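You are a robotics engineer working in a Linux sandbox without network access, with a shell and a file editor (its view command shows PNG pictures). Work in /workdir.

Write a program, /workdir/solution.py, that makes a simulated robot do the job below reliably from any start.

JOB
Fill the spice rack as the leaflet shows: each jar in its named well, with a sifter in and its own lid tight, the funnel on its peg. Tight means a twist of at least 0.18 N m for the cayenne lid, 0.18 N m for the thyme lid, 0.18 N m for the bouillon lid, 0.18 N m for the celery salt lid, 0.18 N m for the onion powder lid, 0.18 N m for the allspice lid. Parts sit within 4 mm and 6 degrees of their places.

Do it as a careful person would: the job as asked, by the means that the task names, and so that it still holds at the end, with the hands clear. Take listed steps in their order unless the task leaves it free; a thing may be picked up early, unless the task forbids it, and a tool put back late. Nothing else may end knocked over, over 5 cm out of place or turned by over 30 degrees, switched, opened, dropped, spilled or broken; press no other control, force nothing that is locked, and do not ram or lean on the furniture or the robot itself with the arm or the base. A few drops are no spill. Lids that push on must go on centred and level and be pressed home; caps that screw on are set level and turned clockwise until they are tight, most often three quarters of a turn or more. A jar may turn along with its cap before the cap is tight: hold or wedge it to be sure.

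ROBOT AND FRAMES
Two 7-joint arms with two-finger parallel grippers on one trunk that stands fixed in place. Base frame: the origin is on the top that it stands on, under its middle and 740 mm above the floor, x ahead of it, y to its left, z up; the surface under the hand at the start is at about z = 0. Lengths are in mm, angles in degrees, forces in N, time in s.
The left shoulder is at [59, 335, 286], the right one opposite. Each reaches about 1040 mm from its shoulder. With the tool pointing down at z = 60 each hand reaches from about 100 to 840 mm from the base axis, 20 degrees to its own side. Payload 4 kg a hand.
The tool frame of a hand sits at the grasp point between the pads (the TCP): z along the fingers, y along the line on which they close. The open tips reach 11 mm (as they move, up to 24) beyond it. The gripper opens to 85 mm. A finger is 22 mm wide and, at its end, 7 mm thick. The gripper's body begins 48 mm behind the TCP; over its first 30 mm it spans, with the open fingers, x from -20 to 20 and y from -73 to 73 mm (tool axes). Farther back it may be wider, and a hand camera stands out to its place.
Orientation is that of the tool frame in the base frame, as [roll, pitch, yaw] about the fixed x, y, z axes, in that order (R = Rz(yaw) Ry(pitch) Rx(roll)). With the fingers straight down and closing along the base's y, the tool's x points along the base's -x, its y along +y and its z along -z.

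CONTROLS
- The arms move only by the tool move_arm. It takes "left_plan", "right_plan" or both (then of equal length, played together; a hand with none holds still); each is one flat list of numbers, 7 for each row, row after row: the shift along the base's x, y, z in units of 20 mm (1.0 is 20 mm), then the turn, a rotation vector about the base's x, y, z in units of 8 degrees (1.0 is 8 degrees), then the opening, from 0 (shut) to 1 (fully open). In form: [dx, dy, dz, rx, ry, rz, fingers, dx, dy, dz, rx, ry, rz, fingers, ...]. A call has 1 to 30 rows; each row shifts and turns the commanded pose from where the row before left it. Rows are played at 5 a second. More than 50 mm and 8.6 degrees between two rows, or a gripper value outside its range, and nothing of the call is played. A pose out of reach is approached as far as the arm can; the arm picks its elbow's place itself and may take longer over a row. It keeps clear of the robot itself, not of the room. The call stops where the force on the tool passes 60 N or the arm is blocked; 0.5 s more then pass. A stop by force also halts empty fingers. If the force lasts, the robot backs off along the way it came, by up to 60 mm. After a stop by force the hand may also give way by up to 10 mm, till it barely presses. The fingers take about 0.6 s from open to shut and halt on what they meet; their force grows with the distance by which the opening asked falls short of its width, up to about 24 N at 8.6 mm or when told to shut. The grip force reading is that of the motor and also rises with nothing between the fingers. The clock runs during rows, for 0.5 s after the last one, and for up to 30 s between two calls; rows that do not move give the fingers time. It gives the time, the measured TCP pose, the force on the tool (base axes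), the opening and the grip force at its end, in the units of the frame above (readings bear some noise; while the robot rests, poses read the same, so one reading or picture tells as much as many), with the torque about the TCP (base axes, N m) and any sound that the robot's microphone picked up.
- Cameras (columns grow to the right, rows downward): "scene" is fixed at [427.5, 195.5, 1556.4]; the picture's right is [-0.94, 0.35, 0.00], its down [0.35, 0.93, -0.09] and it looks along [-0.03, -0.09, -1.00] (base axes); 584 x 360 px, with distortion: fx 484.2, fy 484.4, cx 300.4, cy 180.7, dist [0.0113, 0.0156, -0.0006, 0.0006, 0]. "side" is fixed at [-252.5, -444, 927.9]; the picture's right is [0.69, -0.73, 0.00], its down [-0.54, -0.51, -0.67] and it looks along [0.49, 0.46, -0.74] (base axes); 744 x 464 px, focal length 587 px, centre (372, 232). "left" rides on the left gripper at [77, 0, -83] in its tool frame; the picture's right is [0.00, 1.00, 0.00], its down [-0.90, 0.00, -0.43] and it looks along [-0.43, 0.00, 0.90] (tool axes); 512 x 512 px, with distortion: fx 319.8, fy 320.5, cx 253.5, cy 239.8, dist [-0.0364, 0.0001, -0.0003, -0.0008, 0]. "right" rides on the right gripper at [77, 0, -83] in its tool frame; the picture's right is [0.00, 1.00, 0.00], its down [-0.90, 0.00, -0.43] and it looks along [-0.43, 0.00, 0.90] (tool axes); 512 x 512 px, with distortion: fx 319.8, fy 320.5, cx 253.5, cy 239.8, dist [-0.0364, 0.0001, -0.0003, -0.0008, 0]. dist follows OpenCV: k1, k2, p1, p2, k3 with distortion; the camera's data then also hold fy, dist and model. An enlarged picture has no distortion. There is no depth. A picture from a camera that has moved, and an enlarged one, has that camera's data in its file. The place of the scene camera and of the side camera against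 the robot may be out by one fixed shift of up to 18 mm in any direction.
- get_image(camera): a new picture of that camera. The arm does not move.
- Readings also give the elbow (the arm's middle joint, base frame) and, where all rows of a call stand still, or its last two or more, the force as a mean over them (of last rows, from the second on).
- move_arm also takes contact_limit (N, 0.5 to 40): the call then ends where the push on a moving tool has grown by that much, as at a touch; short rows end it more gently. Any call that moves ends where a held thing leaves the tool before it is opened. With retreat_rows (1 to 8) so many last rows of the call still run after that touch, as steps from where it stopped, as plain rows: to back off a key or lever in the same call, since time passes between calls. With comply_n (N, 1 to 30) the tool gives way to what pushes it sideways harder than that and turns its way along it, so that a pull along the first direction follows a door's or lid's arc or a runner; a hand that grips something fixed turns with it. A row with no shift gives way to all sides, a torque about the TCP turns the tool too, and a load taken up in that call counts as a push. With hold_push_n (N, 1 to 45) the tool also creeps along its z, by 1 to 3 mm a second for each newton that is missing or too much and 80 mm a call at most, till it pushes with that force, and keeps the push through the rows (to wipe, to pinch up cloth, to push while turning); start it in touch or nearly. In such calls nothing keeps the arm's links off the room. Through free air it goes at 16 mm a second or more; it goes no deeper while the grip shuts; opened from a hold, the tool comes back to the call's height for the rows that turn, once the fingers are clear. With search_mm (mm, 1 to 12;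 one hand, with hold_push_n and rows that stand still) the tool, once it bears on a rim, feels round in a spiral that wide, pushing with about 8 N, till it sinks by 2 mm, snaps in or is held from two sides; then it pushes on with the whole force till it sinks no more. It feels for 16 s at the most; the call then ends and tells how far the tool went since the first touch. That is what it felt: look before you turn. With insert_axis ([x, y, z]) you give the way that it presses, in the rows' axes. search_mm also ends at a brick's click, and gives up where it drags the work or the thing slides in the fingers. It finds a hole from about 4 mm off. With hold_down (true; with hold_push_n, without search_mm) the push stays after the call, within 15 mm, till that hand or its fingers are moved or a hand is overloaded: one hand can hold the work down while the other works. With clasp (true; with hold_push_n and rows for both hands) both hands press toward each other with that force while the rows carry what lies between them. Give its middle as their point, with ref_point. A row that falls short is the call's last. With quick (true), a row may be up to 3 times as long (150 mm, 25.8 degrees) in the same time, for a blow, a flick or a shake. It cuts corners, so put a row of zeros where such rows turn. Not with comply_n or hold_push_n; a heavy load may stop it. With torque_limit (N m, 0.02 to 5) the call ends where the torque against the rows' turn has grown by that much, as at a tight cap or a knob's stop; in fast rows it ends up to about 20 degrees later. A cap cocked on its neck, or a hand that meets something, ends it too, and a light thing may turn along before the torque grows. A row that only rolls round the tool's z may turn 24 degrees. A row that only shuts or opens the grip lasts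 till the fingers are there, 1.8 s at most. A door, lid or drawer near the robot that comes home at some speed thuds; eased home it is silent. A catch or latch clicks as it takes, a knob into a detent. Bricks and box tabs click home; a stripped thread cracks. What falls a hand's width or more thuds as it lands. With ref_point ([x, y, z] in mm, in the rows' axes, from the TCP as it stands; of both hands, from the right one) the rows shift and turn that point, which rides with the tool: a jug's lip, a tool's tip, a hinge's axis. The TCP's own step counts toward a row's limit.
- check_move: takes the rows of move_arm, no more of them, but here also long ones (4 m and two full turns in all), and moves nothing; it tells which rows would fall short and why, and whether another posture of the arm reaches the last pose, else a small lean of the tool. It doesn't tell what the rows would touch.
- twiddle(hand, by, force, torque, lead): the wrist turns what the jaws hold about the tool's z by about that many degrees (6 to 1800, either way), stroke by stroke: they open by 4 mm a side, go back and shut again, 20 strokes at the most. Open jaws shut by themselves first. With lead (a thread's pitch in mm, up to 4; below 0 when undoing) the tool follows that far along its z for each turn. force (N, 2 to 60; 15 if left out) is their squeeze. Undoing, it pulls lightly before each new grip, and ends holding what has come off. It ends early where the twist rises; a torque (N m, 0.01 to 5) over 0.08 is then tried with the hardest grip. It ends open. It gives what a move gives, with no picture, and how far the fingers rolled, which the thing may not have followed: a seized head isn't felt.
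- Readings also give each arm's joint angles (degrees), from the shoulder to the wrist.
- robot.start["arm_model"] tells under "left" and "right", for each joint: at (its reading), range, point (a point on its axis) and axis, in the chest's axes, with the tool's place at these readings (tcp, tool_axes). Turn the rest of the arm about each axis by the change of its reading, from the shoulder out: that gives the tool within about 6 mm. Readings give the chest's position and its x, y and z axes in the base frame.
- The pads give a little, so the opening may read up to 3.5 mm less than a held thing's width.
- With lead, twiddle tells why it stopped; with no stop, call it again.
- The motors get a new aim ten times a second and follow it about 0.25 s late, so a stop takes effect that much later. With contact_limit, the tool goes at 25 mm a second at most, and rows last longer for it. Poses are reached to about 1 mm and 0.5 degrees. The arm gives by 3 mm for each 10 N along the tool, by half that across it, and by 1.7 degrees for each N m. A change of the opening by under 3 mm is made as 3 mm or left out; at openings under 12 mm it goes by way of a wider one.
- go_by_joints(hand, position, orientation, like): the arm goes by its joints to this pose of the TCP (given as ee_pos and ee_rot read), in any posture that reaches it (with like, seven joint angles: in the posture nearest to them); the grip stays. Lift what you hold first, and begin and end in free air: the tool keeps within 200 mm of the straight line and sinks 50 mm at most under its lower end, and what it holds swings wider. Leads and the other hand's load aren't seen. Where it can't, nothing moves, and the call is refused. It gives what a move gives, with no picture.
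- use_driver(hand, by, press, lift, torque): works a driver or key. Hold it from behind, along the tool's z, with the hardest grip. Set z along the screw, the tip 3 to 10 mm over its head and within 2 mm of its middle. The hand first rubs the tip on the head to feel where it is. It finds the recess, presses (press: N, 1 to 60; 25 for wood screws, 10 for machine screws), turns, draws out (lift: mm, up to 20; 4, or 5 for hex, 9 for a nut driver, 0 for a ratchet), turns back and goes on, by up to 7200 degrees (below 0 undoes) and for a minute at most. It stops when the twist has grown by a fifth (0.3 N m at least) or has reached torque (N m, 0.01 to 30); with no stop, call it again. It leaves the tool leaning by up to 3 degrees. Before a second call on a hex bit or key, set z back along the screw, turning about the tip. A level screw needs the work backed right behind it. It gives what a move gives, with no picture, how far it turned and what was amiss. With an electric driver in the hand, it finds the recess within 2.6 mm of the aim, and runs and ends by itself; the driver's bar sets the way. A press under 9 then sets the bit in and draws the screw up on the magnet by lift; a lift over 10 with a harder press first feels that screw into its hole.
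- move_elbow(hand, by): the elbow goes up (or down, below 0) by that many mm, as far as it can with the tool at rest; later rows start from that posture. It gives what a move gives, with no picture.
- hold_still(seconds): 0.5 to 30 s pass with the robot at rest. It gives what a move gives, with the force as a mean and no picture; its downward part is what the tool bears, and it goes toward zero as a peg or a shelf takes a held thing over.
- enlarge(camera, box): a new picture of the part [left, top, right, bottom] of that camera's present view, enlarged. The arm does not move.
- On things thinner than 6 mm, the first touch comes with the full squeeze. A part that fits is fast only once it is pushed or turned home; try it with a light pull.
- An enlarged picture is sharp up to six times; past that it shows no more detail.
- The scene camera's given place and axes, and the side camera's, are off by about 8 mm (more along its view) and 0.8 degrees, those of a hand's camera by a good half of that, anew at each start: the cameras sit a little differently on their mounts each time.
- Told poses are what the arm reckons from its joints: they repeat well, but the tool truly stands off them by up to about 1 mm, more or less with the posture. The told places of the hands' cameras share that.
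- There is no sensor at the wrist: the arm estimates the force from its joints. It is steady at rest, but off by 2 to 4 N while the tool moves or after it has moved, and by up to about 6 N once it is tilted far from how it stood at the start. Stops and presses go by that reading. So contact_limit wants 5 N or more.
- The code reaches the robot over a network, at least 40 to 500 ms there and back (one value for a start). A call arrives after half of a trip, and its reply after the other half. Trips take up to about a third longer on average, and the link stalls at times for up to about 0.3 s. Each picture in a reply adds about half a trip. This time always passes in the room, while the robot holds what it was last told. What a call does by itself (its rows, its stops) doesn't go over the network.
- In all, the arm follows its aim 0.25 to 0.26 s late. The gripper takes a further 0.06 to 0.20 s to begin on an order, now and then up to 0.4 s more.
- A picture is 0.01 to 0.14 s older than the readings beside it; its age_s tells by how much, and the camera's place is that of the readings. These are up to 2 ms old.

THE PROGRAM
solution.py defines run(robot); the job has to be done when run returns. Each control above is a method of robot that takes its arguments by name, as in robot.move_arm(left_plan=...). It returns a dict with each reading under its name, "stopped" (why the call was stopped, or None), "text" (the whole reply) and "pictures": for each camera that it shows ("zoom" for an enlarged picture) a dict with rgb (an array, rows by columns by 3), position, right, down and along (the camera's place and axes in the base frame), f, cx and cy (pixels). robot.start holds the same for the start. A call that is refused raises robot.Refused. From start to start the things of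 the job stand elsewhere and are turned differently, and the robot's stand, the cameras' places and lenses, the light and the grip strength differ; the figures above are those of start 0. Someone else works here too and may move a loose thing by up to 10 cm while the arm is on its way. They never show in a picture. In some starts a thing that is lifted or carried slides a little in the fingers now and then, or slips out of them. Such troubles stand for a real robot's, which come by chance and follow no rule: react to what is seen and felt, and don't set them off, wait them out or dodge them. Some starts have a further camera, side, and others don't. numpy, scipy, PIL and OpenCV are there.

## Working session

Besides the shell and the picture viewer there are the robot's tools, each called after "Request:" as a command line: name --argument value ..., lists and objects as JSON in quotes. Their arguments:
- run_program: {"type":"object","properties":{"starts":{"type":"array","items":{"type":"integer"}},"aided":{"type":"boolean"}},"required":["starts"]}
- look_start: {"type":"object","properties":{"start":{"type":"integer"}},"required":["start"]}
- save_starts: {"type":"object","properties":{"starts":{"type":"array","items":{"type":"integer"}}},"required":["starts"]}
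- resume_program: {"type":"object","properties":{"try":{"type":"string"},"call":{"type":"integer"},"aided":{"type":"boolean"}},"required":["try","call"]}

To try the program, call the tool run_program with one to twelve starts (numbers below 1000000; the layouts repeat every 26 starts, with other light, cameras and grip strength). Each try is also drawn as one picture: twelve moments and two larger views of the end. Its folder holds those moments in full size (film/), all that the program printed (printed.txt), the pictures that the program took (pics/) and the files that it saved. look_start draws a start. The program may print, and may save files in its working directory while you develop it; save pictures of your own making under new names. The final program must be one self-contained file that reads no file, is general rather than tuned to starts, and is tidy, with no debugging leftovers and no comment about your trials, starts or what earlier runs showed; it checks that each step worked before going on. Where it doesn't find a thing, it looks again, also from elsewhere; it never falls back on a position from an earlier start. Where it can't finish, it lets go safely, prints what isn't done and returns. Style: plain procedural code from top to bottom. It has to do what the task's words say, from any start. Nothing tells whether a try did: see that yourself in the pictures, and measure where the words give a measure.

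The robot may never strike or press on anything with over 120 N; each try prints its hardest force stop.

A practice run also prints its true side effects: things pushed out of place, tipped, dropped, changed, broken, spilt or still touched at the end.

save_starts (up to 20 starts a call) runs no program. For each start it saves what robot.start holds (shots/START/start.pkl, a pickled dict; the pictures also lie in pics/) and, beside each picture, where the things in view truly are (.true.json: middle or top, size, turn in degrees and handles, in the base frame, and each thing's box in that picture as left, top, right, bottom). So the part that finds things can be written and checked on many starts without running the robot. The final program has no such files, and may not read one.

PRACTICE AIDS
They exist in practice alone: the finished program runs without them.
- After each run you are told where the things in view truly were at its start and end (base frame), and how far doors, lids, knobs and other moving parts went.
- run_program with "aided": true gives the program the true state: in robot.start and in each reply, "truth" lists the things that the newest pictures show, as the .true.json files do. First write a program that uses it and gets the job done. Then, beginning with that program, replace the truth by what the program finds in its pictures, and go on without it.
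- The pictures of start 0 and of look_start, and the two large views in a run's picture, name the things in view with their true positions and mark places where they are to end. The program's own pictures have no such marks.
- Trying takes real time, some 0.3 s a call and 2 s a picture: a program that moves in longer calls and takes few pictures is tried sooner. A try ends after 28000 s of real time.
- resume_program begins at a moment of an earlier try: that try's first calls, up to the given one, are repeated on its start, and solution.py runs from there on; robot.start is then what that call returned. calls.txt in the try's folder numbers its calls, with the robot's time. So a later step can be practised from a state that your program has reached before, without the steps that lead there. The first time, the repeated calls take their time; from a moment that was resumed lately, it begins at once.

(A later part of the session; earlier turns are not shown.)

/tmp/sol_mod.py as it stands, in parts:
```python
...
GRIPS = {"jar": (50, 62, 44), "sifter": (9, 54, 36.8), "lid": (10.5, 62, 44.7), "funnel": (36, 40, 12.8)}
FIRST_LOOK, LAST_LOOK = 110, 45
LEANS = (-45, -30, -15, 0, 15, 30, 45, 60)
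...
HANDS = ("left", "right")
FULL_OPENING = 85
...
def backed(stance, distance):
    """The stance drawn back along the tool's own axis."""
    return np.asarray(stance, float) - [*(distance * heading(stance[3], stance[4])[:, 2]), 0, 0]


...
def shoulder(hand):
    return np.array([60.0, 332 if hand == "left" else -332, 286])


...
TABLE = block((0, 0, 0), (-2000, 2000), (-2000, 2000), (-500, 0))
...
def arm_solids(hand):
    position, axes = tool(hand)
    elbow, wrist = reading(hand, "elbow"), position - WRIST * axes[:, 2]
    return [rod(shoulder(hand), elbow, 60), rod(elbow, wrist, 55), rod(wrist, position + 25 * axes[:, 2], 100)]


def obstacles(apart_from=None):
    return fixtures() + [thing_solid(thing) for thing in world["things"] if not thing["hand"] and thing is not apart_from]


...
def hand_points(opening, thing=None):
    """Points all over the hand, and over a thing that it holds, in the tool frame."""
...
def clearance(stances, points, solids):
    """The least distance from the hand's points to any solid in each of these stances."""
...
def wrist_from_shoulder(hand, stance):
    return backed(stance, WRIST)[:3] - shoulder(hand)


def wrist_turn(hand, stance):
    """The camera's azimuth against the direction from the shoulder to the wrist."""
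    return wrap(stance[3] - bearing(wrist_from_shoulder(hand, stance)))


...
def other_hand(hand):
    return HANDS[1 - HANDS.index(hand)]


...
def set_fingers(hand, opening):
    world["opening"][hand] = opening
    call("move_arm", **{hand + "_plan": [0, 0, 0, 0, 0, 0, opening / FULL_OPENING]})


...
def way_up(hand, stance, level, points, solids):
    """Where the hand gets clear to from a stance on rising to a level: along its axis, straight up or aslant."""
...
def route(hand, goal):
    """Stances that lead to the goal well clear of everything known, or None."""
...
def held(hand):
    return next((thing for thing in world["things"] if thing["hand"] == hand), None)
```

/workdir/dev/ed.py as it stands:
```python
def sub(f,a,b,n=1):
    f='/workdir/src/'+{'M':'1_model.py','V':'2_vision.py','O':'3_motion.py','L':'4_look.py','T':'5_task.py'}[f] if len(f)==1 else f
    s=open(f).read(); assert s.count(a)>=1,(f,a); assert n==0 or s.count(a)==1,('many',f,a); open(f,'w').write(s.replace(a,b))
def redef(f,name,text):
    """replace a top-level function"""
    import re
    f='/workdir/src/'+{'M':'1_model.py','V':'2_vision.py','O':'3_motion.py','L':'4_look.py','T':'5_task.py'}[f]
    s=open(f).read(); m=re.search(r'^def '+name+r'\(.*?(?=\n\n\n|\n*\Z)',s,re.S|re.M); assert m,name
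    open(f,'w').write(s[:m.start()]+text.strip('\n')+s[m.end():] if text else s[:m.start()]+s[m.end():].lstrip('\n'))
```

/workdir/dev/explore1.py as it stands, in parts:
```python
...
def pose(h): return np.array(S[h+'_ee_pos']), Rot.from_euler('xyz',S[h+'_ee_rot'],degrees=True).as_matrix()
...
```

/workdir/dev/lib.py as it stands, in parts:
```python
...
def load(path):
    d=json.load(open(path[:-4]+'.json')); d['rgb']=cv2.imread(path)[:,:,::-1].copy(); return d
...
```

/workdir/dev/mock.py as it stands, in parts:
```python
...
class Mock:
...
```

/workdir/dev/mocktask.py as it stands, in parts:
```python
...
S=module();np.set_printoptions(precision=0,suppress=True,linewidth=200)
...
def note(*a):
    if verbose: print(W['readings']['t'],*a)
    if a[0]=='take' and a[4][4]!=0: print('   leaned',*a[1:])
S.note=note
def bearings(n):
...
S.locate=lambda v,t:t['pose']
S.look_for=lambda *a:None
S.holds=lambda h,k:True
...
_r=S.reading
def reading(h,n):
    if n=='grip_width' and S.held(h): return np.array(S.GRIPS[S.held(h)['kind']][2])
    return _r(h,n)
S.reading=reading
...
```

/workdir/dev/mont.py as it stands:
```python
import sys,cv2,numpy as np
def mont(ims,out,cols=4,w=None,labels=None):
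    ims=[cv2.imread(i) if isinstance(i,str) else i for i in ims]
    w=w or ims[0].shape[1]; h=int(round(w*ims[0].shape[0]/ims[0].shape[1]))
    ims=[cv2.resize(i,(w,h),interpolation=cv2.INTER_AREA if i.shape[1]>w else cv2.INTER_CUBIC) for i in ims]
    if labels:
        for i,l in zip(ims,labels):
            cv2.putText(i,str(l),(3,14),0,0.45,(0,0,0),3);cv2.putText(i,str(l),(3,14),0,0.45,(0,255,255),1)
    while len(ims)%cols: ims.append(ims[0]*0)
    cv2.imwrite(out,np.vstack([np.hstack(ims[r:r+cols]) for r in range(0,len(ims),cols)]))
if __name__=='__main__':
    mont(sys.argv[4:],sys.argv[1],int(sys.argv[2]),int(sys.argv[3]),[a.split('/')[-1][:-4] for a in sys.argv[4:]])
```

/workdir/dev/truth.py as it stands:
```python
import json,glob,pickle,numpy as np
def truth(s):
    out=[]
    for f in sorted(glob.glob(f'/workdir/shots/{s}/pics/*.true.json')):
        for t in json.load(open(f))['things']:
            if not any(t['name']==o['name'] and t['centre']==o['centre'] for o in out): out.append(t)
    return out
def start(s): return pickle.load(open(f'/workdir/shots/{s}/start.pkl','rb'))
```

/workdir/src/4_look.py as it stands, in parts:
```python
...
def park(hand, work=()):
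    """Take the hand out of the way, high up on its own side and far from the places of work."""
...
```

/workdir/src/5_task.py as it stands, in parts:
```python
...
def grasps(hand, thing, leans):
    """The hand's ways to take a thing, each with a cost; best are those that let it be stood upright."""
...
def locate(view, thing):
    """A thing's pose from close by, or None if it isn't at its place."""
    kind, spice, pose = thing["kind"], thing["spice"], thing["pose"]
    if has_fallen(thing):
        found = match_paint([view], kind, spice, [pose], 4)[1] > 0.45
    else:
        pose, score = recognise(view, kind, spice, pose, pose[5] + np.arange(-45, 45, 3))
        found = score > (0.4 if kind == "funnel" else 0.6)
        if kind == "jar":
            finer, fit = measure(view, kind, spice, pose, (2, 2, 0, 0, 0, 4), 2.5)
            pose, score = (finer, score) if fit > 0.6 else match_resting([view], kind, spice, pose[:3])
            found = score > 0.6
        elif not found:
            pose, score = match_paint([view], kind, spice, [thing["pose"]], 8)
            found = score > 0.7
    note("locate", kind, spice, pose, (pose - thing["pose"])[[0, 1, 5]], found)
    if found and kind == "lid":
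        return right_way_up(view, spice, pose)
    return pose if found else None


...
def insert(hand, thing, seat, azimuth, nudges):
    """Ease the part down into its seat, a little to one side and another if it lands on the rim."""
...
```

View /workdir/v/a.png

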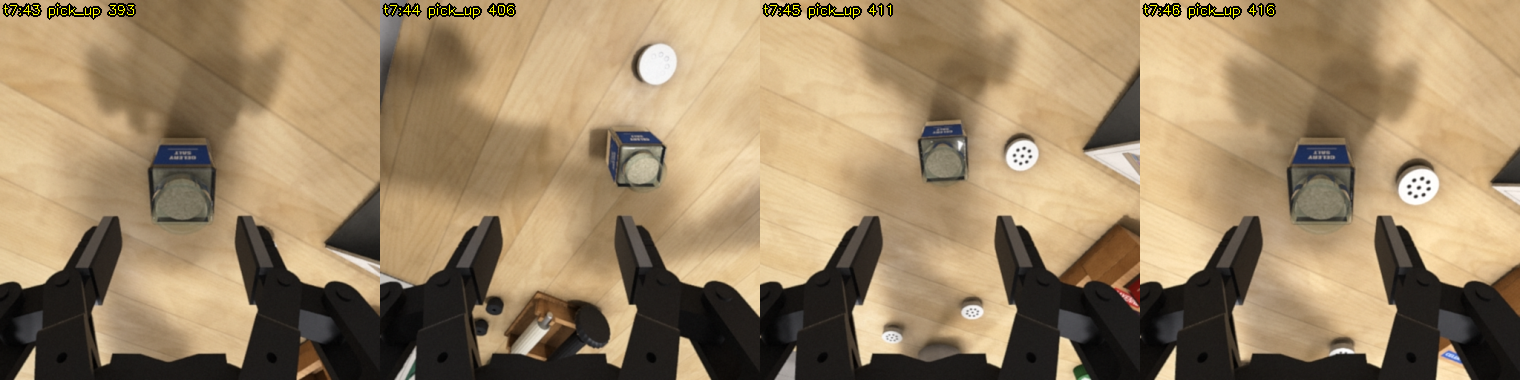

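```bash
cd /workdir/dev; python3 - <<'E'
from ed import *
sub('T','''            found = score > 0.6
        elif not found:''','''            found = score > (0.8 if pose[4] else 0.6)
        elif not found:''')
f='/workdir/dev/mocktask.py'
sub(f,"S.look_for=lambda *a:None","S.look_for=lambda *a,**k:None\nS.sits=lambda h,t:True")
sub(f,"if a[0]=='take' and a[4][4]!=0","if a[0]=='take' and a[4][4]!=0")
sub(f,'''def reading(h,n):
    if n=='grip_width' and S.held(h): return np.array(S.GRIPS[S.held(h)['kind']][2])
    return _r(h,n)''','''CL=[None]
def reading(h,n):
    if n=='grip_width' and CL[0]: return np.array(CL[0])
    if n=='grip_width' and S.held(h): return np.array(S.GRIPS[S.held(h)['kind']][2])
    return _r(h,n)
_c=S.close_on
def close_on(h,t):
    CL[0]=S.GRIPS[t['kind']][2]; r=_c(h,t); CL[0]=None; return r
S.close_on=close_on''')
E
cat mock.py | head -80; ls /tmp/leaf*.npy /tmp/w*.pkl 2>/dev/null | tr '\n' ' '; (timeout 570 python3 mocktask.py 0 1 2 3 4 5 > /tmp/m1.txt 2>&1 &) ; timeout 560 python3 mocktask.py 6 7 8 9 10 11 > /tmp/m2.txt 2>&1; sleep 5; cat /tmp/m1.txt /tmp/m2.txt
```

```text
"""kinematic stand-in for the robot, to shake out the planning code"""
import numpy as np, pickle, copy
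from scipy.spatial.transform import Rotation as Rot
def wrap(a): return (a+180)%360-180
class Mock:
    class Refused(Exception): pass
    def __init__(s,n):
        s.start=pickle.load(open(f'/workdir/shots/{n}/start.pkl','rb')); s.r={k:v for k,v in s.start.items() if k!='pictures'}; s.calls=0; s.log=[]
    def _arm(s,h):
        p=np.array(s.r[h+'_ee_pos']);R=Rot.from_euler('xyz',s.r[h+'_ee_rot'],degrees=True).as_matrix()
        S=np.array([60,332 if h=='left' else -332,286.]);w=p-310*R[:,2]-S;d=np.linalg.norm(w)
        a=np.arctan2(w[2],np.hypot(*w[:2]))+np.arccos(np.clip((421**2+d*d-314**2)/(2*421*d),-1,1));th=np.arctan2(w[1],w[0])
        s.r[h+'_elbow']=(S+421*np.array([np.cos(a)*np.cos(th),np.cos(a)*np.sin(th),np.sin(a)])).tolist()
        rel=np.degrees(np.arctan2(R[1,1],R[0,1]))+90-np.degrees(th);sg=-1 if h=='left' else 1
        j=list(s.r[h+'_joint angles']);j[6]+=wrap(sg*rel-j[6]);j[2]=0;s.r[h+'_joint angles']=j
        if abs(j[6])>178 or not 240<d<735: print('MOCK limit',h,round(j[6]),round(d),p.round())
    def move_arm(s,left_plan=None,right_plan=None,**k):
        s.calls+=1
        for h,pl in(('left',left_plan),('right',right_plan)):
            if pl is None: continue
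            rows=np.array(pl).reshape(-1,7);assert 1<=len(rows)<=30
            for r in rows:
                assert np.linalg.norm(r[:3])<=2.5 and np.linalg.norm(r[3:6])*8<=(8.6 if np.hypot(*r[3:5])>1e-3 else 24) and 0<=r[6]<=1,r
                s.r[h+'_ee_pos']=(np.array(s.r[h+'_ee_pos'])+20*r[:3]).tolist()
                s.r[h+'_ee_rot']=(Rot.from_rotvec(8*r[3:6],degrees=True)*Rot.from_euler('xyz',s.r[h+'_ee_rot'],degrees=True)).as_euler('xyz',degrees=True).tolist()
                s.r[h+'_grip_width']=85*r[6];s._arm(h)
        s.r['t']=round(s.r['t']+len(rows)*.2+.7,1);return dict(s.r,pictures={})
    def __getattr__(s,n):
        def f(**k):
            s.calls+=1;return dict(s.r,pictures={k.get('camera'):s.start['pictures'].get(k.get('camera'))})
        return f
if __name__=='__main__':
    import runpy,sys,time;t=time.time();m=Mock(int(sys.argv[1]));runpy.run_path('/workdir/solution.py')['run'](m);print(m.calls,'calls',time.time()-t)
/tmp/leaf0.npy /tmp/leaf1.npy /tmp/leaf10.npy /tmp/leaf11.npy /tmp/leaf12.npy /tmp/leaf13.npy /tmp/leaf14.npy /tmp/leaf15.npy /tmp/leaf16.npy /tmp/leaf17.npy /tmp/leaf18.npy /tmp/leaf19.npy /tmp/leaf2.npy /tmp/leaf20.npy /tmp/leaf21.npy /tmp/leaf22.npy /tmp/leaf23.npy /tmp/leaf24.npy /tmp/leaf25.npy /tmp/leaf3.npy /tmp/leaf4.npy /tmp/leaf5.npy /tmp/leaf6.npy /tmp/leaf7.npy /tmp/leaf8.npy /tmp/leaf9.npy /tmp/w0.pkl /tmp/w1.pkl /tmp/w20.pkl /tmp/w25.pkl /tmp/w4.pkl /tmp/w6.pkl == layout 6
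   relay left jar cayenne [ 209. -329.] -> [315.  -0.] None
   leaned lid allspice right [ 113. -532.   32.  270.  -15.] [ 113. -526.    0.    0.    0.    0.]
   relay right lid allspice [ 113. -526.] -> [ 165. -630.] None
   leaned funnel None left [ 216. -487.   57.  255.   30.] [ 213. -498.    0.    0.    0.    0.]
   relay left funnel None [ 213. -498.] -> [ 285. -120.] None
The rack is filled.
   t 404.1 calls 221 cpu 11
== layout 7
   leaned sifter onion powder right [230. 346.  31.  75.  15.] [232. 352.   0.   0.   0. -90.]
   relay right sifter None [232. 352.] -> [225. 246.] None
   leaned sifter celery salt left [110. 456.  29.  65. -30.] [105. 446.   0.   0.   0.   5.]
   relay left sifter None [105. 446.] -> [255. 546.] None
Not done: allspice lid, onion powder lid, celery salt lid, bouillon lid
   t 292.4 calls 166 cpu 11
== layout 8
MOCK limit right 179 521 [ 434. -328.  340.]
   leaned jar bouillon left [232. 374.  71.  48. -15.] [ 228.  370.    0.    0.    0. -132.]
   relay left jar bouillon [228. 370.] -> [190.  46.] None
   leaned jar celery salt right [129. 226.  71. -32. -15.] [ 124.  229.    0.    0.    0. -122.]
   relay right jar celery salt [124. 229.] -> [190. 166.] None
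   leaned sifter celery salt left [  69. -206.   29.  277.   30.] [  70. -217.    0.    0.    0.  142.]
   relay left sifter None [  70. -217.] -> [ 130. -164.] None
Not done: allspice lid, onion powder lid, celery salt lid, bouillon lid
   t 303.7 calls 175 cpu 9
== layout 9
MOCK limit left 182 511 [418. 347. 340.]
   leaned jar allspice left [261. 443.  71.  76. -15.] [260. 437.   0.   0.   0. -14.]
   relay left jar allspice [260. 437.] -> [401. 494.] None
   leaned jar onion powder left [151. 412.  69.  16. -30.] [ 140.  409.    0.    0.    0. -164.]
   relay left jar onion powder [140. 409.] -> [401. 494.] None
Not done: allspice lid, onion powder lid, celery salt lid, bouillon lid
   t 286.0 calls 164 cpu 7
== layout 10
   leaned sifter celery salt right [182. 369.  29. 129.  30.] [175. 378.   0.   0.   0. -66.]
   relay right sifter None [175. 378.] -> [219. 268.] None
   leaned lid thyme right [ 287. -393.   32.  346.  -15.] [ 281. -392.    0.    0.    0.   46.]
   relay right lid thyme [ 281. -392.] -> [ 369. -332.] None
Not done: allspice lid, onion powder lid, celery salt lid, bouillon lid
   t 285.2 calls 166 cpu 10
== layout 11
   leaned sifter celery salt right [  87. -466.   29.  -72.  -30.] [  83. -455.    0.    0.    0. -147.]
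   relay right sifter None [  83. -455.] -> [ 225. -583.] None
   leaned lid cayenne right [ 264. -415.   32.  -28.  -15.] [ 259. -412.    0.    0.    0.  -28.]
   relay right lid cayenne [ 259. -412.] -> [ 323. -457.] None
Not done: allspice lid, onion powder lid, celery salt lid, bouillon lid
   t 277.2 calls 164 cpu 9
```

```bash
cd /workdir/dev; (timeout 570 python3 mocktask.py 12 13 14 15 16 17 18 > /tmp/m3.txt 2>&1 &) ; timeout 560 python3 mocktask.py 19 20 21 22 23 24 25 > /tmp/m4.txt 2>&1; sleep 15; cat /tmp/m1.txt /tmp/m3.txt /tmp/m4.txt | grep -v "^Not done: allspice lid, onion powder lid, celery salt lid, bouillon lid$"
```

```text
== layout 0
   leaned jar celery salt left [289. 350.  71.  36. -15.] [284. 346.   0.   0.   0.  36.]
   relay left jar celery salt [284. 346.] -> [345. 387.] None
   leaned sifter celery salt right [172. 398.  29. 135.  30.] [164. 407.   0.   0.   0.   0.]
   relay right sifter None [164. 407.] -> [225. 267.] None
The rack is filled.
   t 367.4 calls 210 cpu 11
== layout 1
   leaned jar cayenne left [194. 294.  69. 324. -30.] [185. 301.   0.   0.   0.  54.]
   relay left jar cayenne [185. 301.] -> [345. 424.] None
   leaned jar celery salt left [217. 409.  71.  63. -15.] [214. 404.   0.   0.   0.  63.]
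   relay left jar celery salt [214. 404.] -> [315. 454.] None
   leaned sifter onion powder left [108. 469.  29.  75. -30.] [105. 458.   0.   0.   0.   0.]
   relay left sifter None [105. 458.] -> [315. 484.] None
Not done: celery salt sifter, celery salt lid
   t 352.2 calls 200 cpu 10
== layout 2
   leaned jar allspice left [247. 472.  71.  77. -15.] [246. 466.   0.   0.   0. -13.]
   relay left jar allspice [246. 466.] -> [386. 454.] None
   leaned jar celery salt left [186. 363.  69. 381. -30.] [176. 359.   0.   0.   0. 111.]
   relay left jar celery salt [176. 359.] -> [383. 367.] None
   leaned sifter celery salt right [270. 397.  31. 440.  15.] [271. 403.   0.   0.   0. 170.]
   relay right sifter None [271. 403.] -> [173. 217.] None
   t 296.1 calls 173 cpu 10
== layout 3
   leaned lid thyme right [ 261. -423.   32.  -24.  -15.] [ 256. -421.    0.    0.    0.  -99.]
   relay right lid thyme [ 256. -421.] -> [ 349. -434.] None
   t 276.2 calls 158 cpu 8
== layout 4
   leaned jar bouillon left [173. 428.  69. 351. -30.] [162. 429.   0.   0.   0.  81.]
   relay left jar bouillon [162. 429.] -> [426. 368.] None
   leaned jar allspice left [201. 329.  69.  54. -30.] [194. 320.   0.   0.   0.  54.]
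   relay left jar allspice [194. 320.] -> [426. 368.] None
   leaned sifter celery salt left [  23. -205.   31.  165.  -15.] [  29. -207.    0.    0.    0.    0.]
   relay left sifter None [  29. -207.] -> [ 216. -262.] None
   leaned lid allspice right [ 212. -421.   32.  330.  -15.] [ 207. -418.    0.    0.    0.    0.]
   relay right lid allspice [ 207. -418.] -> [ 216. -262.] None
   leaned lid cayenne left [ 125. -214.   32.  345.  -15.] [ 120. -212.    0.    0.    0.    0.]
   relay left lid cayenne [ 120. -212.] -> [  96. -142.] None
The rack is filled.
   t 448.8 calls 242 cpu 20
== layout 5
   leaned sifter celery salt left [298. 372.  31.   4. -15.] [ 292.  372.    0.    0.    0. -116.]
   relay left sifter None [292. 372.] -> [361. 336.] None
   t 271.9 calls 157 cpu 7
== layout 12
   leaned jar cayenne left [118. 212.  69. -76. -30.] [ 115.  223.    0.    0.    0. -166.]
   relay left jar cayenne [115. 223.] -> [385. 306.] None
   leaned sifter celery salt right [187. 359.  29. 126.  30.] [180. 368.   0.   0.   0.  66.]
   relay right sifter None [180. 368.] -> [205. 246.] None
   leaned lid thyme right [ 288. -385.   32.  354.  -15.] [ 282. -384.    0.    0.    0.   99.]
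   relay right lid thyme [ 282. -384.] -> [ 350. -309.] None
   t 307.4 calls 176 cpu 25
== layout 13
   relay left jar onion powder [ 147. -159.] -> [167. -66.] None
   relay left sifter None [ 197. -239.] -> [ 257. -126.] None
   leaned sifter celery salt left [ 176. -330.   31.   28.  -15.] [ 171. -333.    0.    0.    0.  -62.]
   relay left sifter None [ 171. -333.] -> [ 257. -126.] None
   t 346.5 calls 177 cpu 17
== layout 14
   leaned jar thyme left [166. 415.  69. 417. -30.] [160. 406.   0.   0.   0. 147.]
   relay left jar thyme [160. 406.] -> [224. 232.] None
   leaned jar celery salt left [136. 250.  69. 273. -30.] [135. 261.   0.   0.   0.   3.]
   relay left jar celery salt [135. 261.] -> [194. 202.] None
   t 302.7 calls 169 cpu 8
== layout 15
   leaned jar celery salt left [161. 248.  69. -79. -30.] [ 159.  259.    0.    0.    0. -169.]
   relay left jar celery salt [159. 259.] -> [213. 273.] None
   t 276.5 calls 157 cpu 7
== layout 16
   leaned jar bouillon left [284. 356.  71.  35. -15.] [279. 353.   0.   0.   0. -55.]
   relay left jar bouillon [279. 353.] -> [334. 405.] None
   leaned jar onion powder left [249. 465.  71. 366. -15.] [243. 464.   0.   0.   0.  96.]
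   relay left jar onion powder [243. 464.] -> [334. 435.] None
   t 286.4 calls 166 cpu 7
== layout 17
   leaned jar onion powder left [149. 394.  69.   3. -30.] [138. 393.   0.   0.   0.   3.]
   relay left jar onion powder [138. 393.] -> [351. 418.] None
   leaned sifter celery salt left [148. 242.  29. 319. -30.] [139. 250.   0.   0.   0.   4.]
   relay left sifter None [139. 250.] -> [202. 221.] None
   t 294.6 calls 166 cpu 9
== layout 18
   leaned jar cayenne right [252. 387.  71.  91.  15.] [252. 393.   0.   0.   0.   1.]
   relay right jar cayenne [252. 393.] -> [225.  73.] None
   leaned jar onion powder left [139. 503.  71.  44. -15.] [135. 499.   0.   0.   0.  44.]
   relay left jar onion powder [135. 499.] -> [405. 523.] None
   leaned sifter onion powder right [187. 374.  31. 306. -15.] [183. 379.   0.   0.   0.  51.]
   relay right sifter None [183. 379.] -> [195. 193.] None
   leaned sifter celery salt right [611. -82.  29. -74. -30.] [608. -71.   0.   0.   0. -89.]
   relay right sifter None [608. -71.] -> [ 465. -107.] None
   t 344.5 calls 187 cpu 29
== layout 19
   leaned sifter celery salt left [ 68. 226.  29. 270. -30.] [ 68. 238.   0.   0.   0.  75.]
   relay left sifter None [ 68. 238.] -> [128. 177.] None
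   leaned funnel None right [  98. -196.   57.   73.  -30.] [  94. -208.    0.    0.    0.   58.]
   relay right funnel None [  94. -208.] -> [ 158. -153.] None
   t 295.0 calls 168 cpu 11
== layout 20
   leaned sifter celery salt left [ 155. -270.   31.    0.  -15.] [ 149. -270.    0.    0.    0.    0.]
   relay left sifter None [ 149. -270.] -> [ 130. -180.] None
   leaned lid celery salt right [ -41. -236.   30.  135.  -30.] [ -33. -244.    0.    0.    0.    0.]
   NO TRAVEL right [ -80. -197.  125.  135.  -30.] from [331.  81. 176. -50.  -0.] None
   leaned lid celery salt right [ -42. -238.   30.  150.  -30.] [ -33. -244.    0.    0.    0.    0.]
   NO TRAVEL right [ -90. -211.  125.  150.  -30.] from [331.  81. 176. -50.  -0.] None
   leaned lid celery salt right [ -46. -236.   26.  150.  -45.] [ -33. -244.    0.    0.    0.    0.]
   relay right lid celery salt [ -33. -244.] -> [ 100. -180.] None
   leaned funnel None left [-135.  -31.   57.  195.  -30.] [-123.  -27.    0.    0.    0.    0.]
   NO TRAVEL left [-188.  -45.  152.  195.  -30.] from [435.  84. 208. -50.  -0.] None
   leaned funnel None left [-135.  -27.   57.  180.  -30.] [-123.  -27.    0.    0.    0.    0.]
   NO TRAVEL left [-190.  -27.  152.  180.  -30.] from [435.  84. 208. -50.  -0.] None
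   leaned funnel None left [-135.  -31.   57.   15.   30.] [-123.  -27.    0.    0.    0.    0.]
   NO TRAVEL left [-188.  -45.  152.   15.   30.] from [435.  84. 208. -50.  -0.] None
   leaned funnel None right [-135.  -31.   57.  195.  -30.] [-123.  -27.    0.    0.    0.    0.]
   NO TRAVEL right [-188.  -45.  152.  195.  -30.] from [  39. -571.  380.  265.   -0.] None
   leaned funnel None right [-134.  -34.   57.  210.  -30.] [-123.  -27.    0.    0.    0.    0.]
   NO TRAVEL right [-181.  -61.  152.  210.  -30.] from [  39. -571.  380.  265.   -0.] None
   leaned funnel None right [-135.  -27.   57.  180.  -30.] [-123.  -27.    0.    0.    0.    0.]
   NO TRAVEL right [-190.  -27.  152.  180.  -30.] from [  39. -571.  380.  265.   -0.] None
   leaned funnel None right [-134.  -34.   57.   30.   30.] [-123.  -27.    0.    0.    0.    0.]
   NO TRAVEL right [-181.  -61.  152.   30.   30.] from [  39. -571.  380.  265.   -0.] None
   leaned funnel None right [-135.  -31.   57.   15.   30.] [-123.  -27.    0.    0.    0.    0.]
   NO TRAVEL right [-188.  -45.  152.   15.   30.] from [  39. -571.  380.  265.   -0.] None
   leaned funnel None right [-140.  -27.   53.  180.  -45.] [-123.  -27.    0.    0.    0.    0.]
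   NO TRAVEL right [-218.  -27.  131.  180.  -45.] from [  39. -571.  380.  265.   -0.] None
   leaned funnel None right [-135.  -27.   57.    0.   30.] [-123.  -27.    0.    0.    0.    0.]
   NO TRAVEL right [-190.  -27.  152.    0.   30.] from [  39. -571.  380.  265.   -0.] None
   leaned funnel None right [-140.  -23.   53.  165.  -45.] [-123.  -27.    0.    0.    0.    0.]
   NO TRAVEL right [-215.   -3.  131.  165.  -45.] from [  39. -571.  380.  265.   -0.] None
   leaned funnel None right [-129.  -29.   60.  195.  -15.] [-123.  -27.    0.    0.    0.    0.]
   NO TRAVEL right [-157.  -36.  166.  195.  -15.] from [  39. -571.  380.  265.   -0.] None
   leaned funnel None right [-128.  -31.   60.  210.  -15.] [-123.  -27.    0.    0.    0.    0.]
   NO TRAVEL right [-153.  -45.  166.  210.  -15.] from [  39. -571.  380.  265.   -0.] None
   leaned funnel None right [-127.  -32.   60.  225.  -15.] [-123.  -27.    0.    0.    0.    0.]
   relay right funnel None [-123.  -27.] -> [-170. -101.] None
   NO TRAVEL right [  39. -571.  380.  -95.    0.] from [-200.  -84.  156.  150.  -15.] None
   NO TRAVEL right [  45. -501.  380.  -95.    0.] from [-200.  -84.  156.  150.  -15.] None
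   NO TRAVEL right [ 227. -302.  380.   10.    0.] from [-200.  -84.  156.  150.  -15.] None
   NO TRAVEL right [ 296. -290.  380.   10.    0.] from [-200.  -84.  156.  150.  -15.] None
   NO TRAVEL right [ 199. -234.  380.   35.    0.] from [-200.  -84.  156.  150.  -15.] None
   NO TRAVEL right [ 257. -194.  380.   35.    0.] from [-200.  -84.  156.  150.  -15.] None
   NO TRAVEL right [ 322. -148.  380.   35.    0.] from [-200.  -84.  156.  150.  -15.] None
Not done: funnel
   t 416.7 calls 217 cpu 27
== layout 21
MOCK limit right 185 502 [ 405. -363.  340.]
MOCK limit right 179 499 [ 392. -327.  356.]
   leaned jar celery salt left [268. 426.  71. 376. -15.] [262. 424.   0.   0.   0. 106.]
   relay left jar celery salt [262. 424.] -> [350. 336.] None
   leaned lid cayenne right [ 173. -281.   30.  393.  -30.] [ 164. -287.    0.    0.    0.  138.]
   relay right lid cayenne [ 164. -287.] -> [ 200. -234.] None
   leaned funnel None left [ 228. -369.   60.  -90.   15.] [ 228. -375.    0.    0.    0. -165.]
   relay left funnel None [ 228. -375.] -> [ 230. -264.] None
   t 299.9 calls 177 cpu 14
== layout 22
   leaned jar bouillon left [112. 192.  69. 355. -30.] [101. 193.   0.   0.   0. 175.]
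   relay left jar bouillon [101. 193.] -> [311. 193.] None
   t 276.4 calls 156 cpu 5
== layout 23
   leaned jar thyme left [258. 336.  71.   6. -15.] [ 252.  335.    0.    0.    0. -174.]
   relay left jar thyme [252. 335.] -> [488. 412.] None
   leaned jar cayenne left [106. 189.  69. 314. -30.] [ 98. 197.   0.   0.   0. 134.]
   relay left jar cayenne [ 98. 197.] -> [188. 142.] None
   leaned lid cayenne left [ 133. -251.   32.  373.  -15.] [ 127. -252.    0.    0.    0.  133.]
   relay left lid cayenne [ 127. -252.] -> [ 188. -188.] None
   t 311.2 calls 176 cpu 13
== layout 24
   relay right sifter None [133. 120.] -> [163.  20.] None
   leaned sifter celery salt left [174. 397.  29. 390. -30.] [164. 391.   0.   0.   0.  45.]
   relay left sifter None [164. 391.] -> [223. 290.] None
   relay right lid cayenne [ 484. -281.] -> [ 433. -190.] None
   t 343.8 calls 182 cpu 13
== layout 25
   leaned jar bouillon left [165. 359.  69. 351. -30.] [154. 361.   0.   0.   0.  81.]
   relay left jar bouillon [154. 361.] -> [261. 204.] None
   leaned lid onion powder right [ 284. -395.   32.  345.  -15.] [ 278. -394.    0.    0.    0.    0.]
   relay right lid onion powder [ 278. -394.] -> [ 351. -396.] None
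   leaned lid celery salt right [ 162. -309.   30.   15.  -30.] [ 152. -312.    0.    0.    0.    0.]
   relay right lid celery salt [ 152. -312.] -> [ 351. -336.] None
The rack is filled.
   t 387.5 calls 221 cpu 20
```

```bash
cd /workdir/dev; python3 - <<'E'
import pickle,numpy as np
np.set_printoptions(precision=0,suppress=True)
for n in (1,20):
    W=pickle.load(open(f'/tmp/w{n}.pkl','rb')); print(n,W['rack'],W['leaflet'])
    for t in W['things']: print('  ',t['kind'],t['spice'],t['pose'][[0,1,5]])
E
ls ../shots/1/pics ../shots/20/pics; python3 - <<'E'
import sys; sys.path.insert(0,'/workdir/dev')
from mont import mont
import cv2,glob
fs=[f for n in (1,20) for f in sorted(glob.glob(f'/workdir/shots/{n}/pics/*.png')) if 'scene' in f or 'side' in f]
mont([cv2.imread(f) for f in fs],'/workdir/v/a.png',2,800,fs)
E
```

```text
1 [380.  98. 271.] [520.  94. 270.]
   jar bouillon [328. 380.  54.]
   jar cayenne [185. 301.  54.]
   jar celery salt [214. 404.  63.]
   jar allspice [248. 197.  81.]
   jar onion powder [446. 352.   0.]
   funnel None [237.  57.   0.]
   lid thyme [418. -95.   0.]
   lid allspice [156. -63.   0.]
   sifter None [ 398. -269.    0.]
   sifter None [ 195. -224.    0.]
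   lid onion powder [ 223. -133.    0.]
   sifter None [498. 198.   0.]
   sifter None [157. 153.   0.]
   lid bouillon [113.  66.   0.]
   sifter None [105. 458.   0.]
   lid celery salt [ 556. -183.    0.]
   jar thyme [612. 371.  27.]
   sifter None [358. 553.   0.]
   lid cayenne [ 545. -356.    0.]
20 [333.  36. 230.] [429. -46. 227.]
   jar bouillon [718. 124.  36.]
   jar celery salt [649. 182.  54.]
   jar cayenne [516. 436.   0.]
   jar thyme [510. 293.  36.]
   sifter None [402. 316.   0.]
   sifter None [163.  97.   0.]
   lid thyme [ 231. -162.    0.]
   sifter None [139. 171.   0.]
   sifter None [ 149. -270.    0.]
   sifter None [108.  23.   0.]
   lid onion powder [ 21. 109.   0.]
   lid bouillon [141. -84.   0.]
   lid cayenne [ -13. -134.    0.]
   jar allspice [317. 219.  18.]
   jar onion powder [270. 295.   9.]
   lid celery salt [ -33. -244.    0.]
   sifter None [671. 371.   0.]
   funnel None [-123.  -27.    0.]
../shots/1/pics:
000_left.json
000_left.png
000_left.true.json
000_right.json
000_right.png
000_right.true.json
000_scene.json
000_scene.png
000_scene.true.json
000_side.json
000_side.png
000_side.true.json

../shots/20/pics:
000_left.json
000_left.png
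000_left.true.json
000_right.json
000_right.png
000_right.true.json
000_scene.json
000_scene.png
000_scene.true.json
000_side.json
000_side.png
000_side.true.json
```

View /workdir/v/a.png

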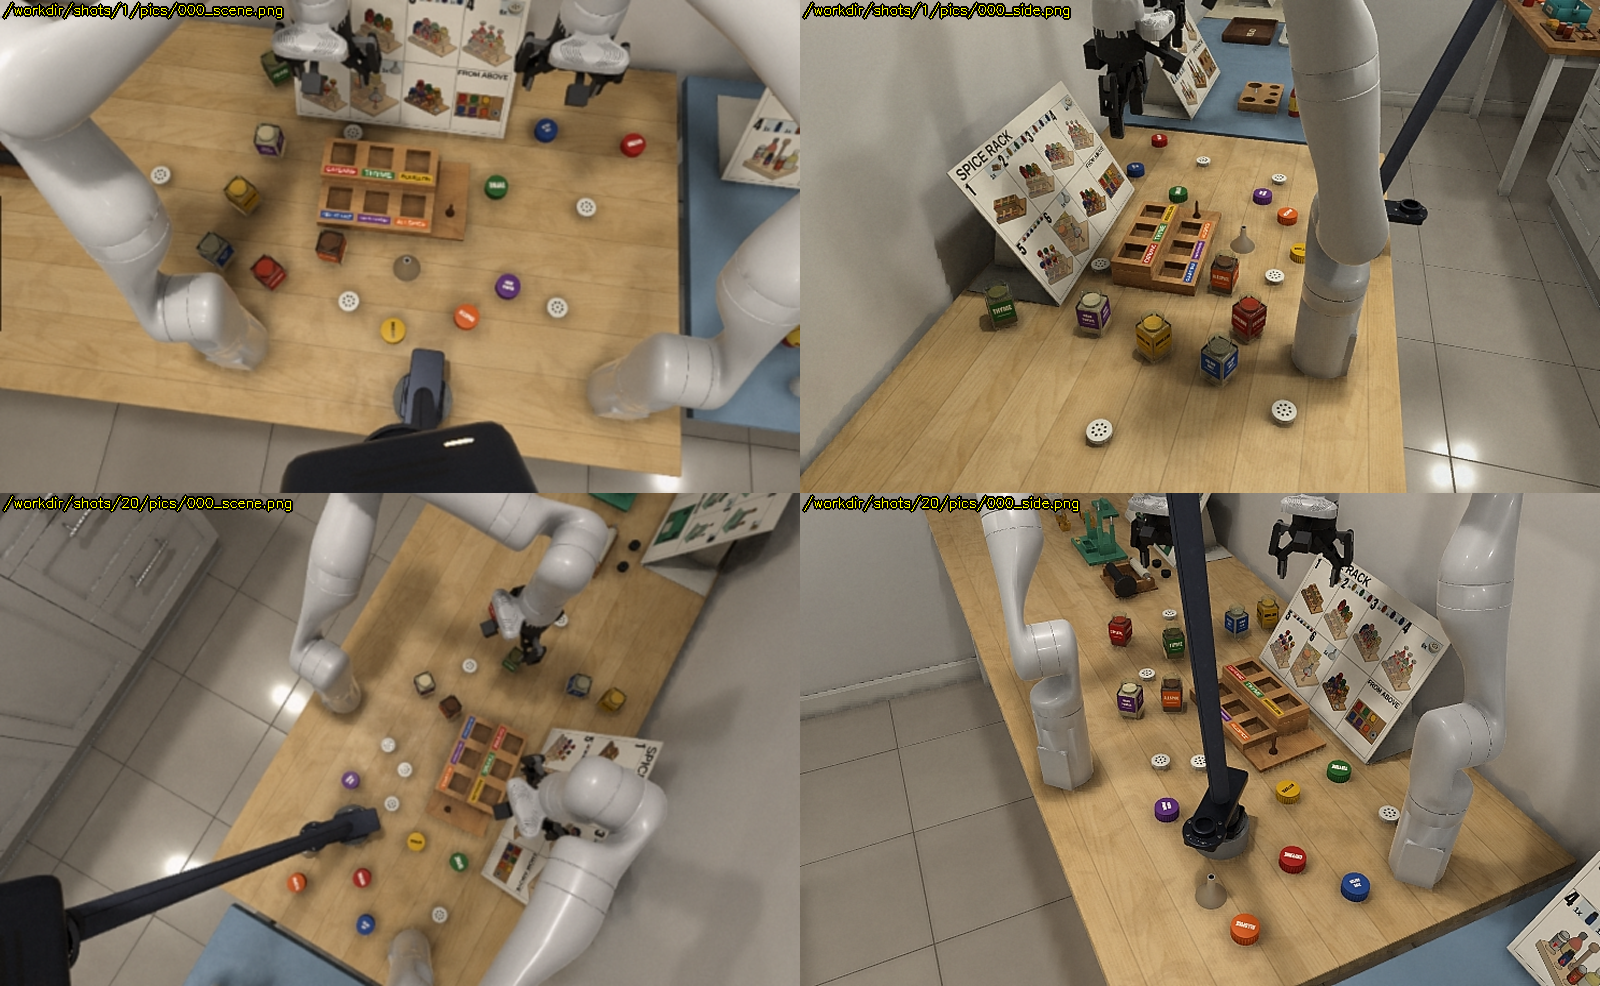

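```bash
cd /workdir/dev; cat > t15.py <<'E'
import sys; sys.argv=['x']
exec(open('mocktask.py').read())
from sol_mod import *
m=Mock(20)
W.update(robot=m, readings=dict(m.start), opening=dict.fromkeys(HANDS, FULL_OPENING), hand=HANDS[0], wood={}, mount={hand: np.zeros(6) for hand in HANDS}, calibrated=False, rack=None, leaflet=None, things=[], misses=[], ground=[])
bearings(20)
W['things']=[t for t in W['things'] if t['kind']=='funnel']; f=W['things'][0]
for hand in HANDS:
  park(other_hand(hand),[f['pose']]); park(hand); W['opening'][hand]=40; set_fingers(hand,40)
  for c,s in grasps(hand,f,LEANS):
    g=backed(s,FIRST_LOOK); pts=hand_points(40); sol=obstacles()+arm_solids(other_hand(hand))+[TABLE]
    w=wrist_from_shoulder(hand,g)
    print(hand,round(c,1),s[3:],'wrist',w+shoulder(hand),'turn',round(wrist_turn(hand,g)),'clear',clearance([s,g],pts,obstacles(f)),'ups',[way_up(hand,g,l,pts,sol) is not None for l in (170,240,320,420)],'route',route(hand,g) is not None)
E
timeout 500 python3 t15.py
```

```text
left 5.6 [195. -30.] wrist [-338.  -85.  421.] turn -31 clear [20. 40.] ups [True, True, True, True] route False
left 6.4 [180. -30.] wrist [-345.  -27.  421.] turn -42 clear [15. 60.] ups [True, True, True, True] route False
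left 7.4 [15. 30.] wrist [-338.  -85.  421.] turn 149 clear [20. 60.] ups [True, True, True, True] route False
left 7.9 [180. -45.] wrist [-437.  -27.  350.] turn -36 clear [26. 15.] ups [True, True, True, True] route False
left 7.9 [ 0. 30.] wrist [-345.  -27.  421.] turn 138 clear [15. 60.] ups [True, True, True, True] route True
left 8.5 [165. -45.] wrist [-427.   54.  350.] turn -45 clear [13. 60.] ups [True, True, True, True] route False
left 9.5 [ 0. 45.] wrist [-437.  -27.  350.] turn 144 clear [26. 15.] ups [True, True, True, True] route False
left 9.8 [345.  45.] wrist [-427.   54.  350.] turn 135 clear [13. 60.] ups [True, True, True, True] route False
left 14.2 [345.  60.] wrist [-495.   72.  258.] turn 140 clear [24.  7.] ups [True, True, True, True] route False
right 5.9 [195. -30.] wrist [-338.  -85.  421.] turn 47 clear [20. 40.] ups [True, True, True, True] route False
right 6.1 [210. -30.] wrist [-315. -139.  421.] turn 57 clear [21. 27.] ups [True, True, True, True] route False
right 6.4 [180. -30.] wrist [-345.  -27.  421.] turn 37 clear [15. 60.] ups [True, True, True, True] route False
right 6.9 [30. 30.] wrist [-315. -139.  421.] turn -123 clear [21. 45.] ups [True, True, True, True] route False
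right 7.1 [15. 30.] wrist [-338.  -85.  421.] turn -133 clear [20. 60.] ups [True, True, True, True] route False
right 7.8 [180. -45.] wrist [-437.  -27.  350.] turn 31 clear [26. 15.] ups [True, True, True, True] route False
right 8.0 [ 0. 30.] wrist [-345.  -27.  421.] turn -143 clear [15. 60.] ups [True, True, True, True] route False
right 8.1 [165. -45.] wrist [-427.   54.  350.] turn 23 clear [13. 60.] ups [True, True, True, True] route False
right 8.6 [195. -15.] wrist [-234.  -57.  465.] turn 58 clear [ 7. 47.] ups [True, True, True, True] route False
right 8.8 [210. -15.] wrist [-223.  -85.  465.] turn 71 clear [ 7. 46.] ups [True, True, True, True] route False
right 9.0 [225. -15.] wrist [-204. -109.  465.] turn 85 clear [ 7. 45.] ups [True, True, True, True] route True
right 9.0 [45. 15.] wrist [-204. -109.  465.] turn -95 clear [ 7. 11.] ups [False, True, True, True] route True
right 9.3 [30. 15.] wrist [-223.  -85.  465.] turn -109 clear [ 7. 14.] ups [False, True, True, True] route True
right 9.6 [15. 15.] wrist [-234.  -57.  465.] turn -122 clear [ 7. 14.] ups [False, True, True, True] route True
right 9.6 [ 0. 45.] wrist [-437.  -27.  350.] turn -149 clear [26. 15.] ups [True, True, True, True] route False
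right 10.4 [60. 15.] wrist [-181. -127.  465.] turn -80 clear [ 5. 13.] ups [False, True, True, True] route True
right 10.9 [240. -15.] wrist [-181. -127.  465.] turn 100 clear [ 5. 44.] ups [True, True, True, True] route True
right 14.3 [180. -15.] wrist [-238.  -27.  465.] turn 46 clear [ 3. 45.] ups [True, True, True, True] route False
right 15.7 [ 0. 15.] wrist [-238.  -27.  465.] turn -134 clear [ 3. 11.] ups [False, True, True, True] route True
right 17.6 [150. -45.] wrist [-395.  130.  350.] turn 15 clear [ 3. 57.] ups [True, True, True, True] route False
```

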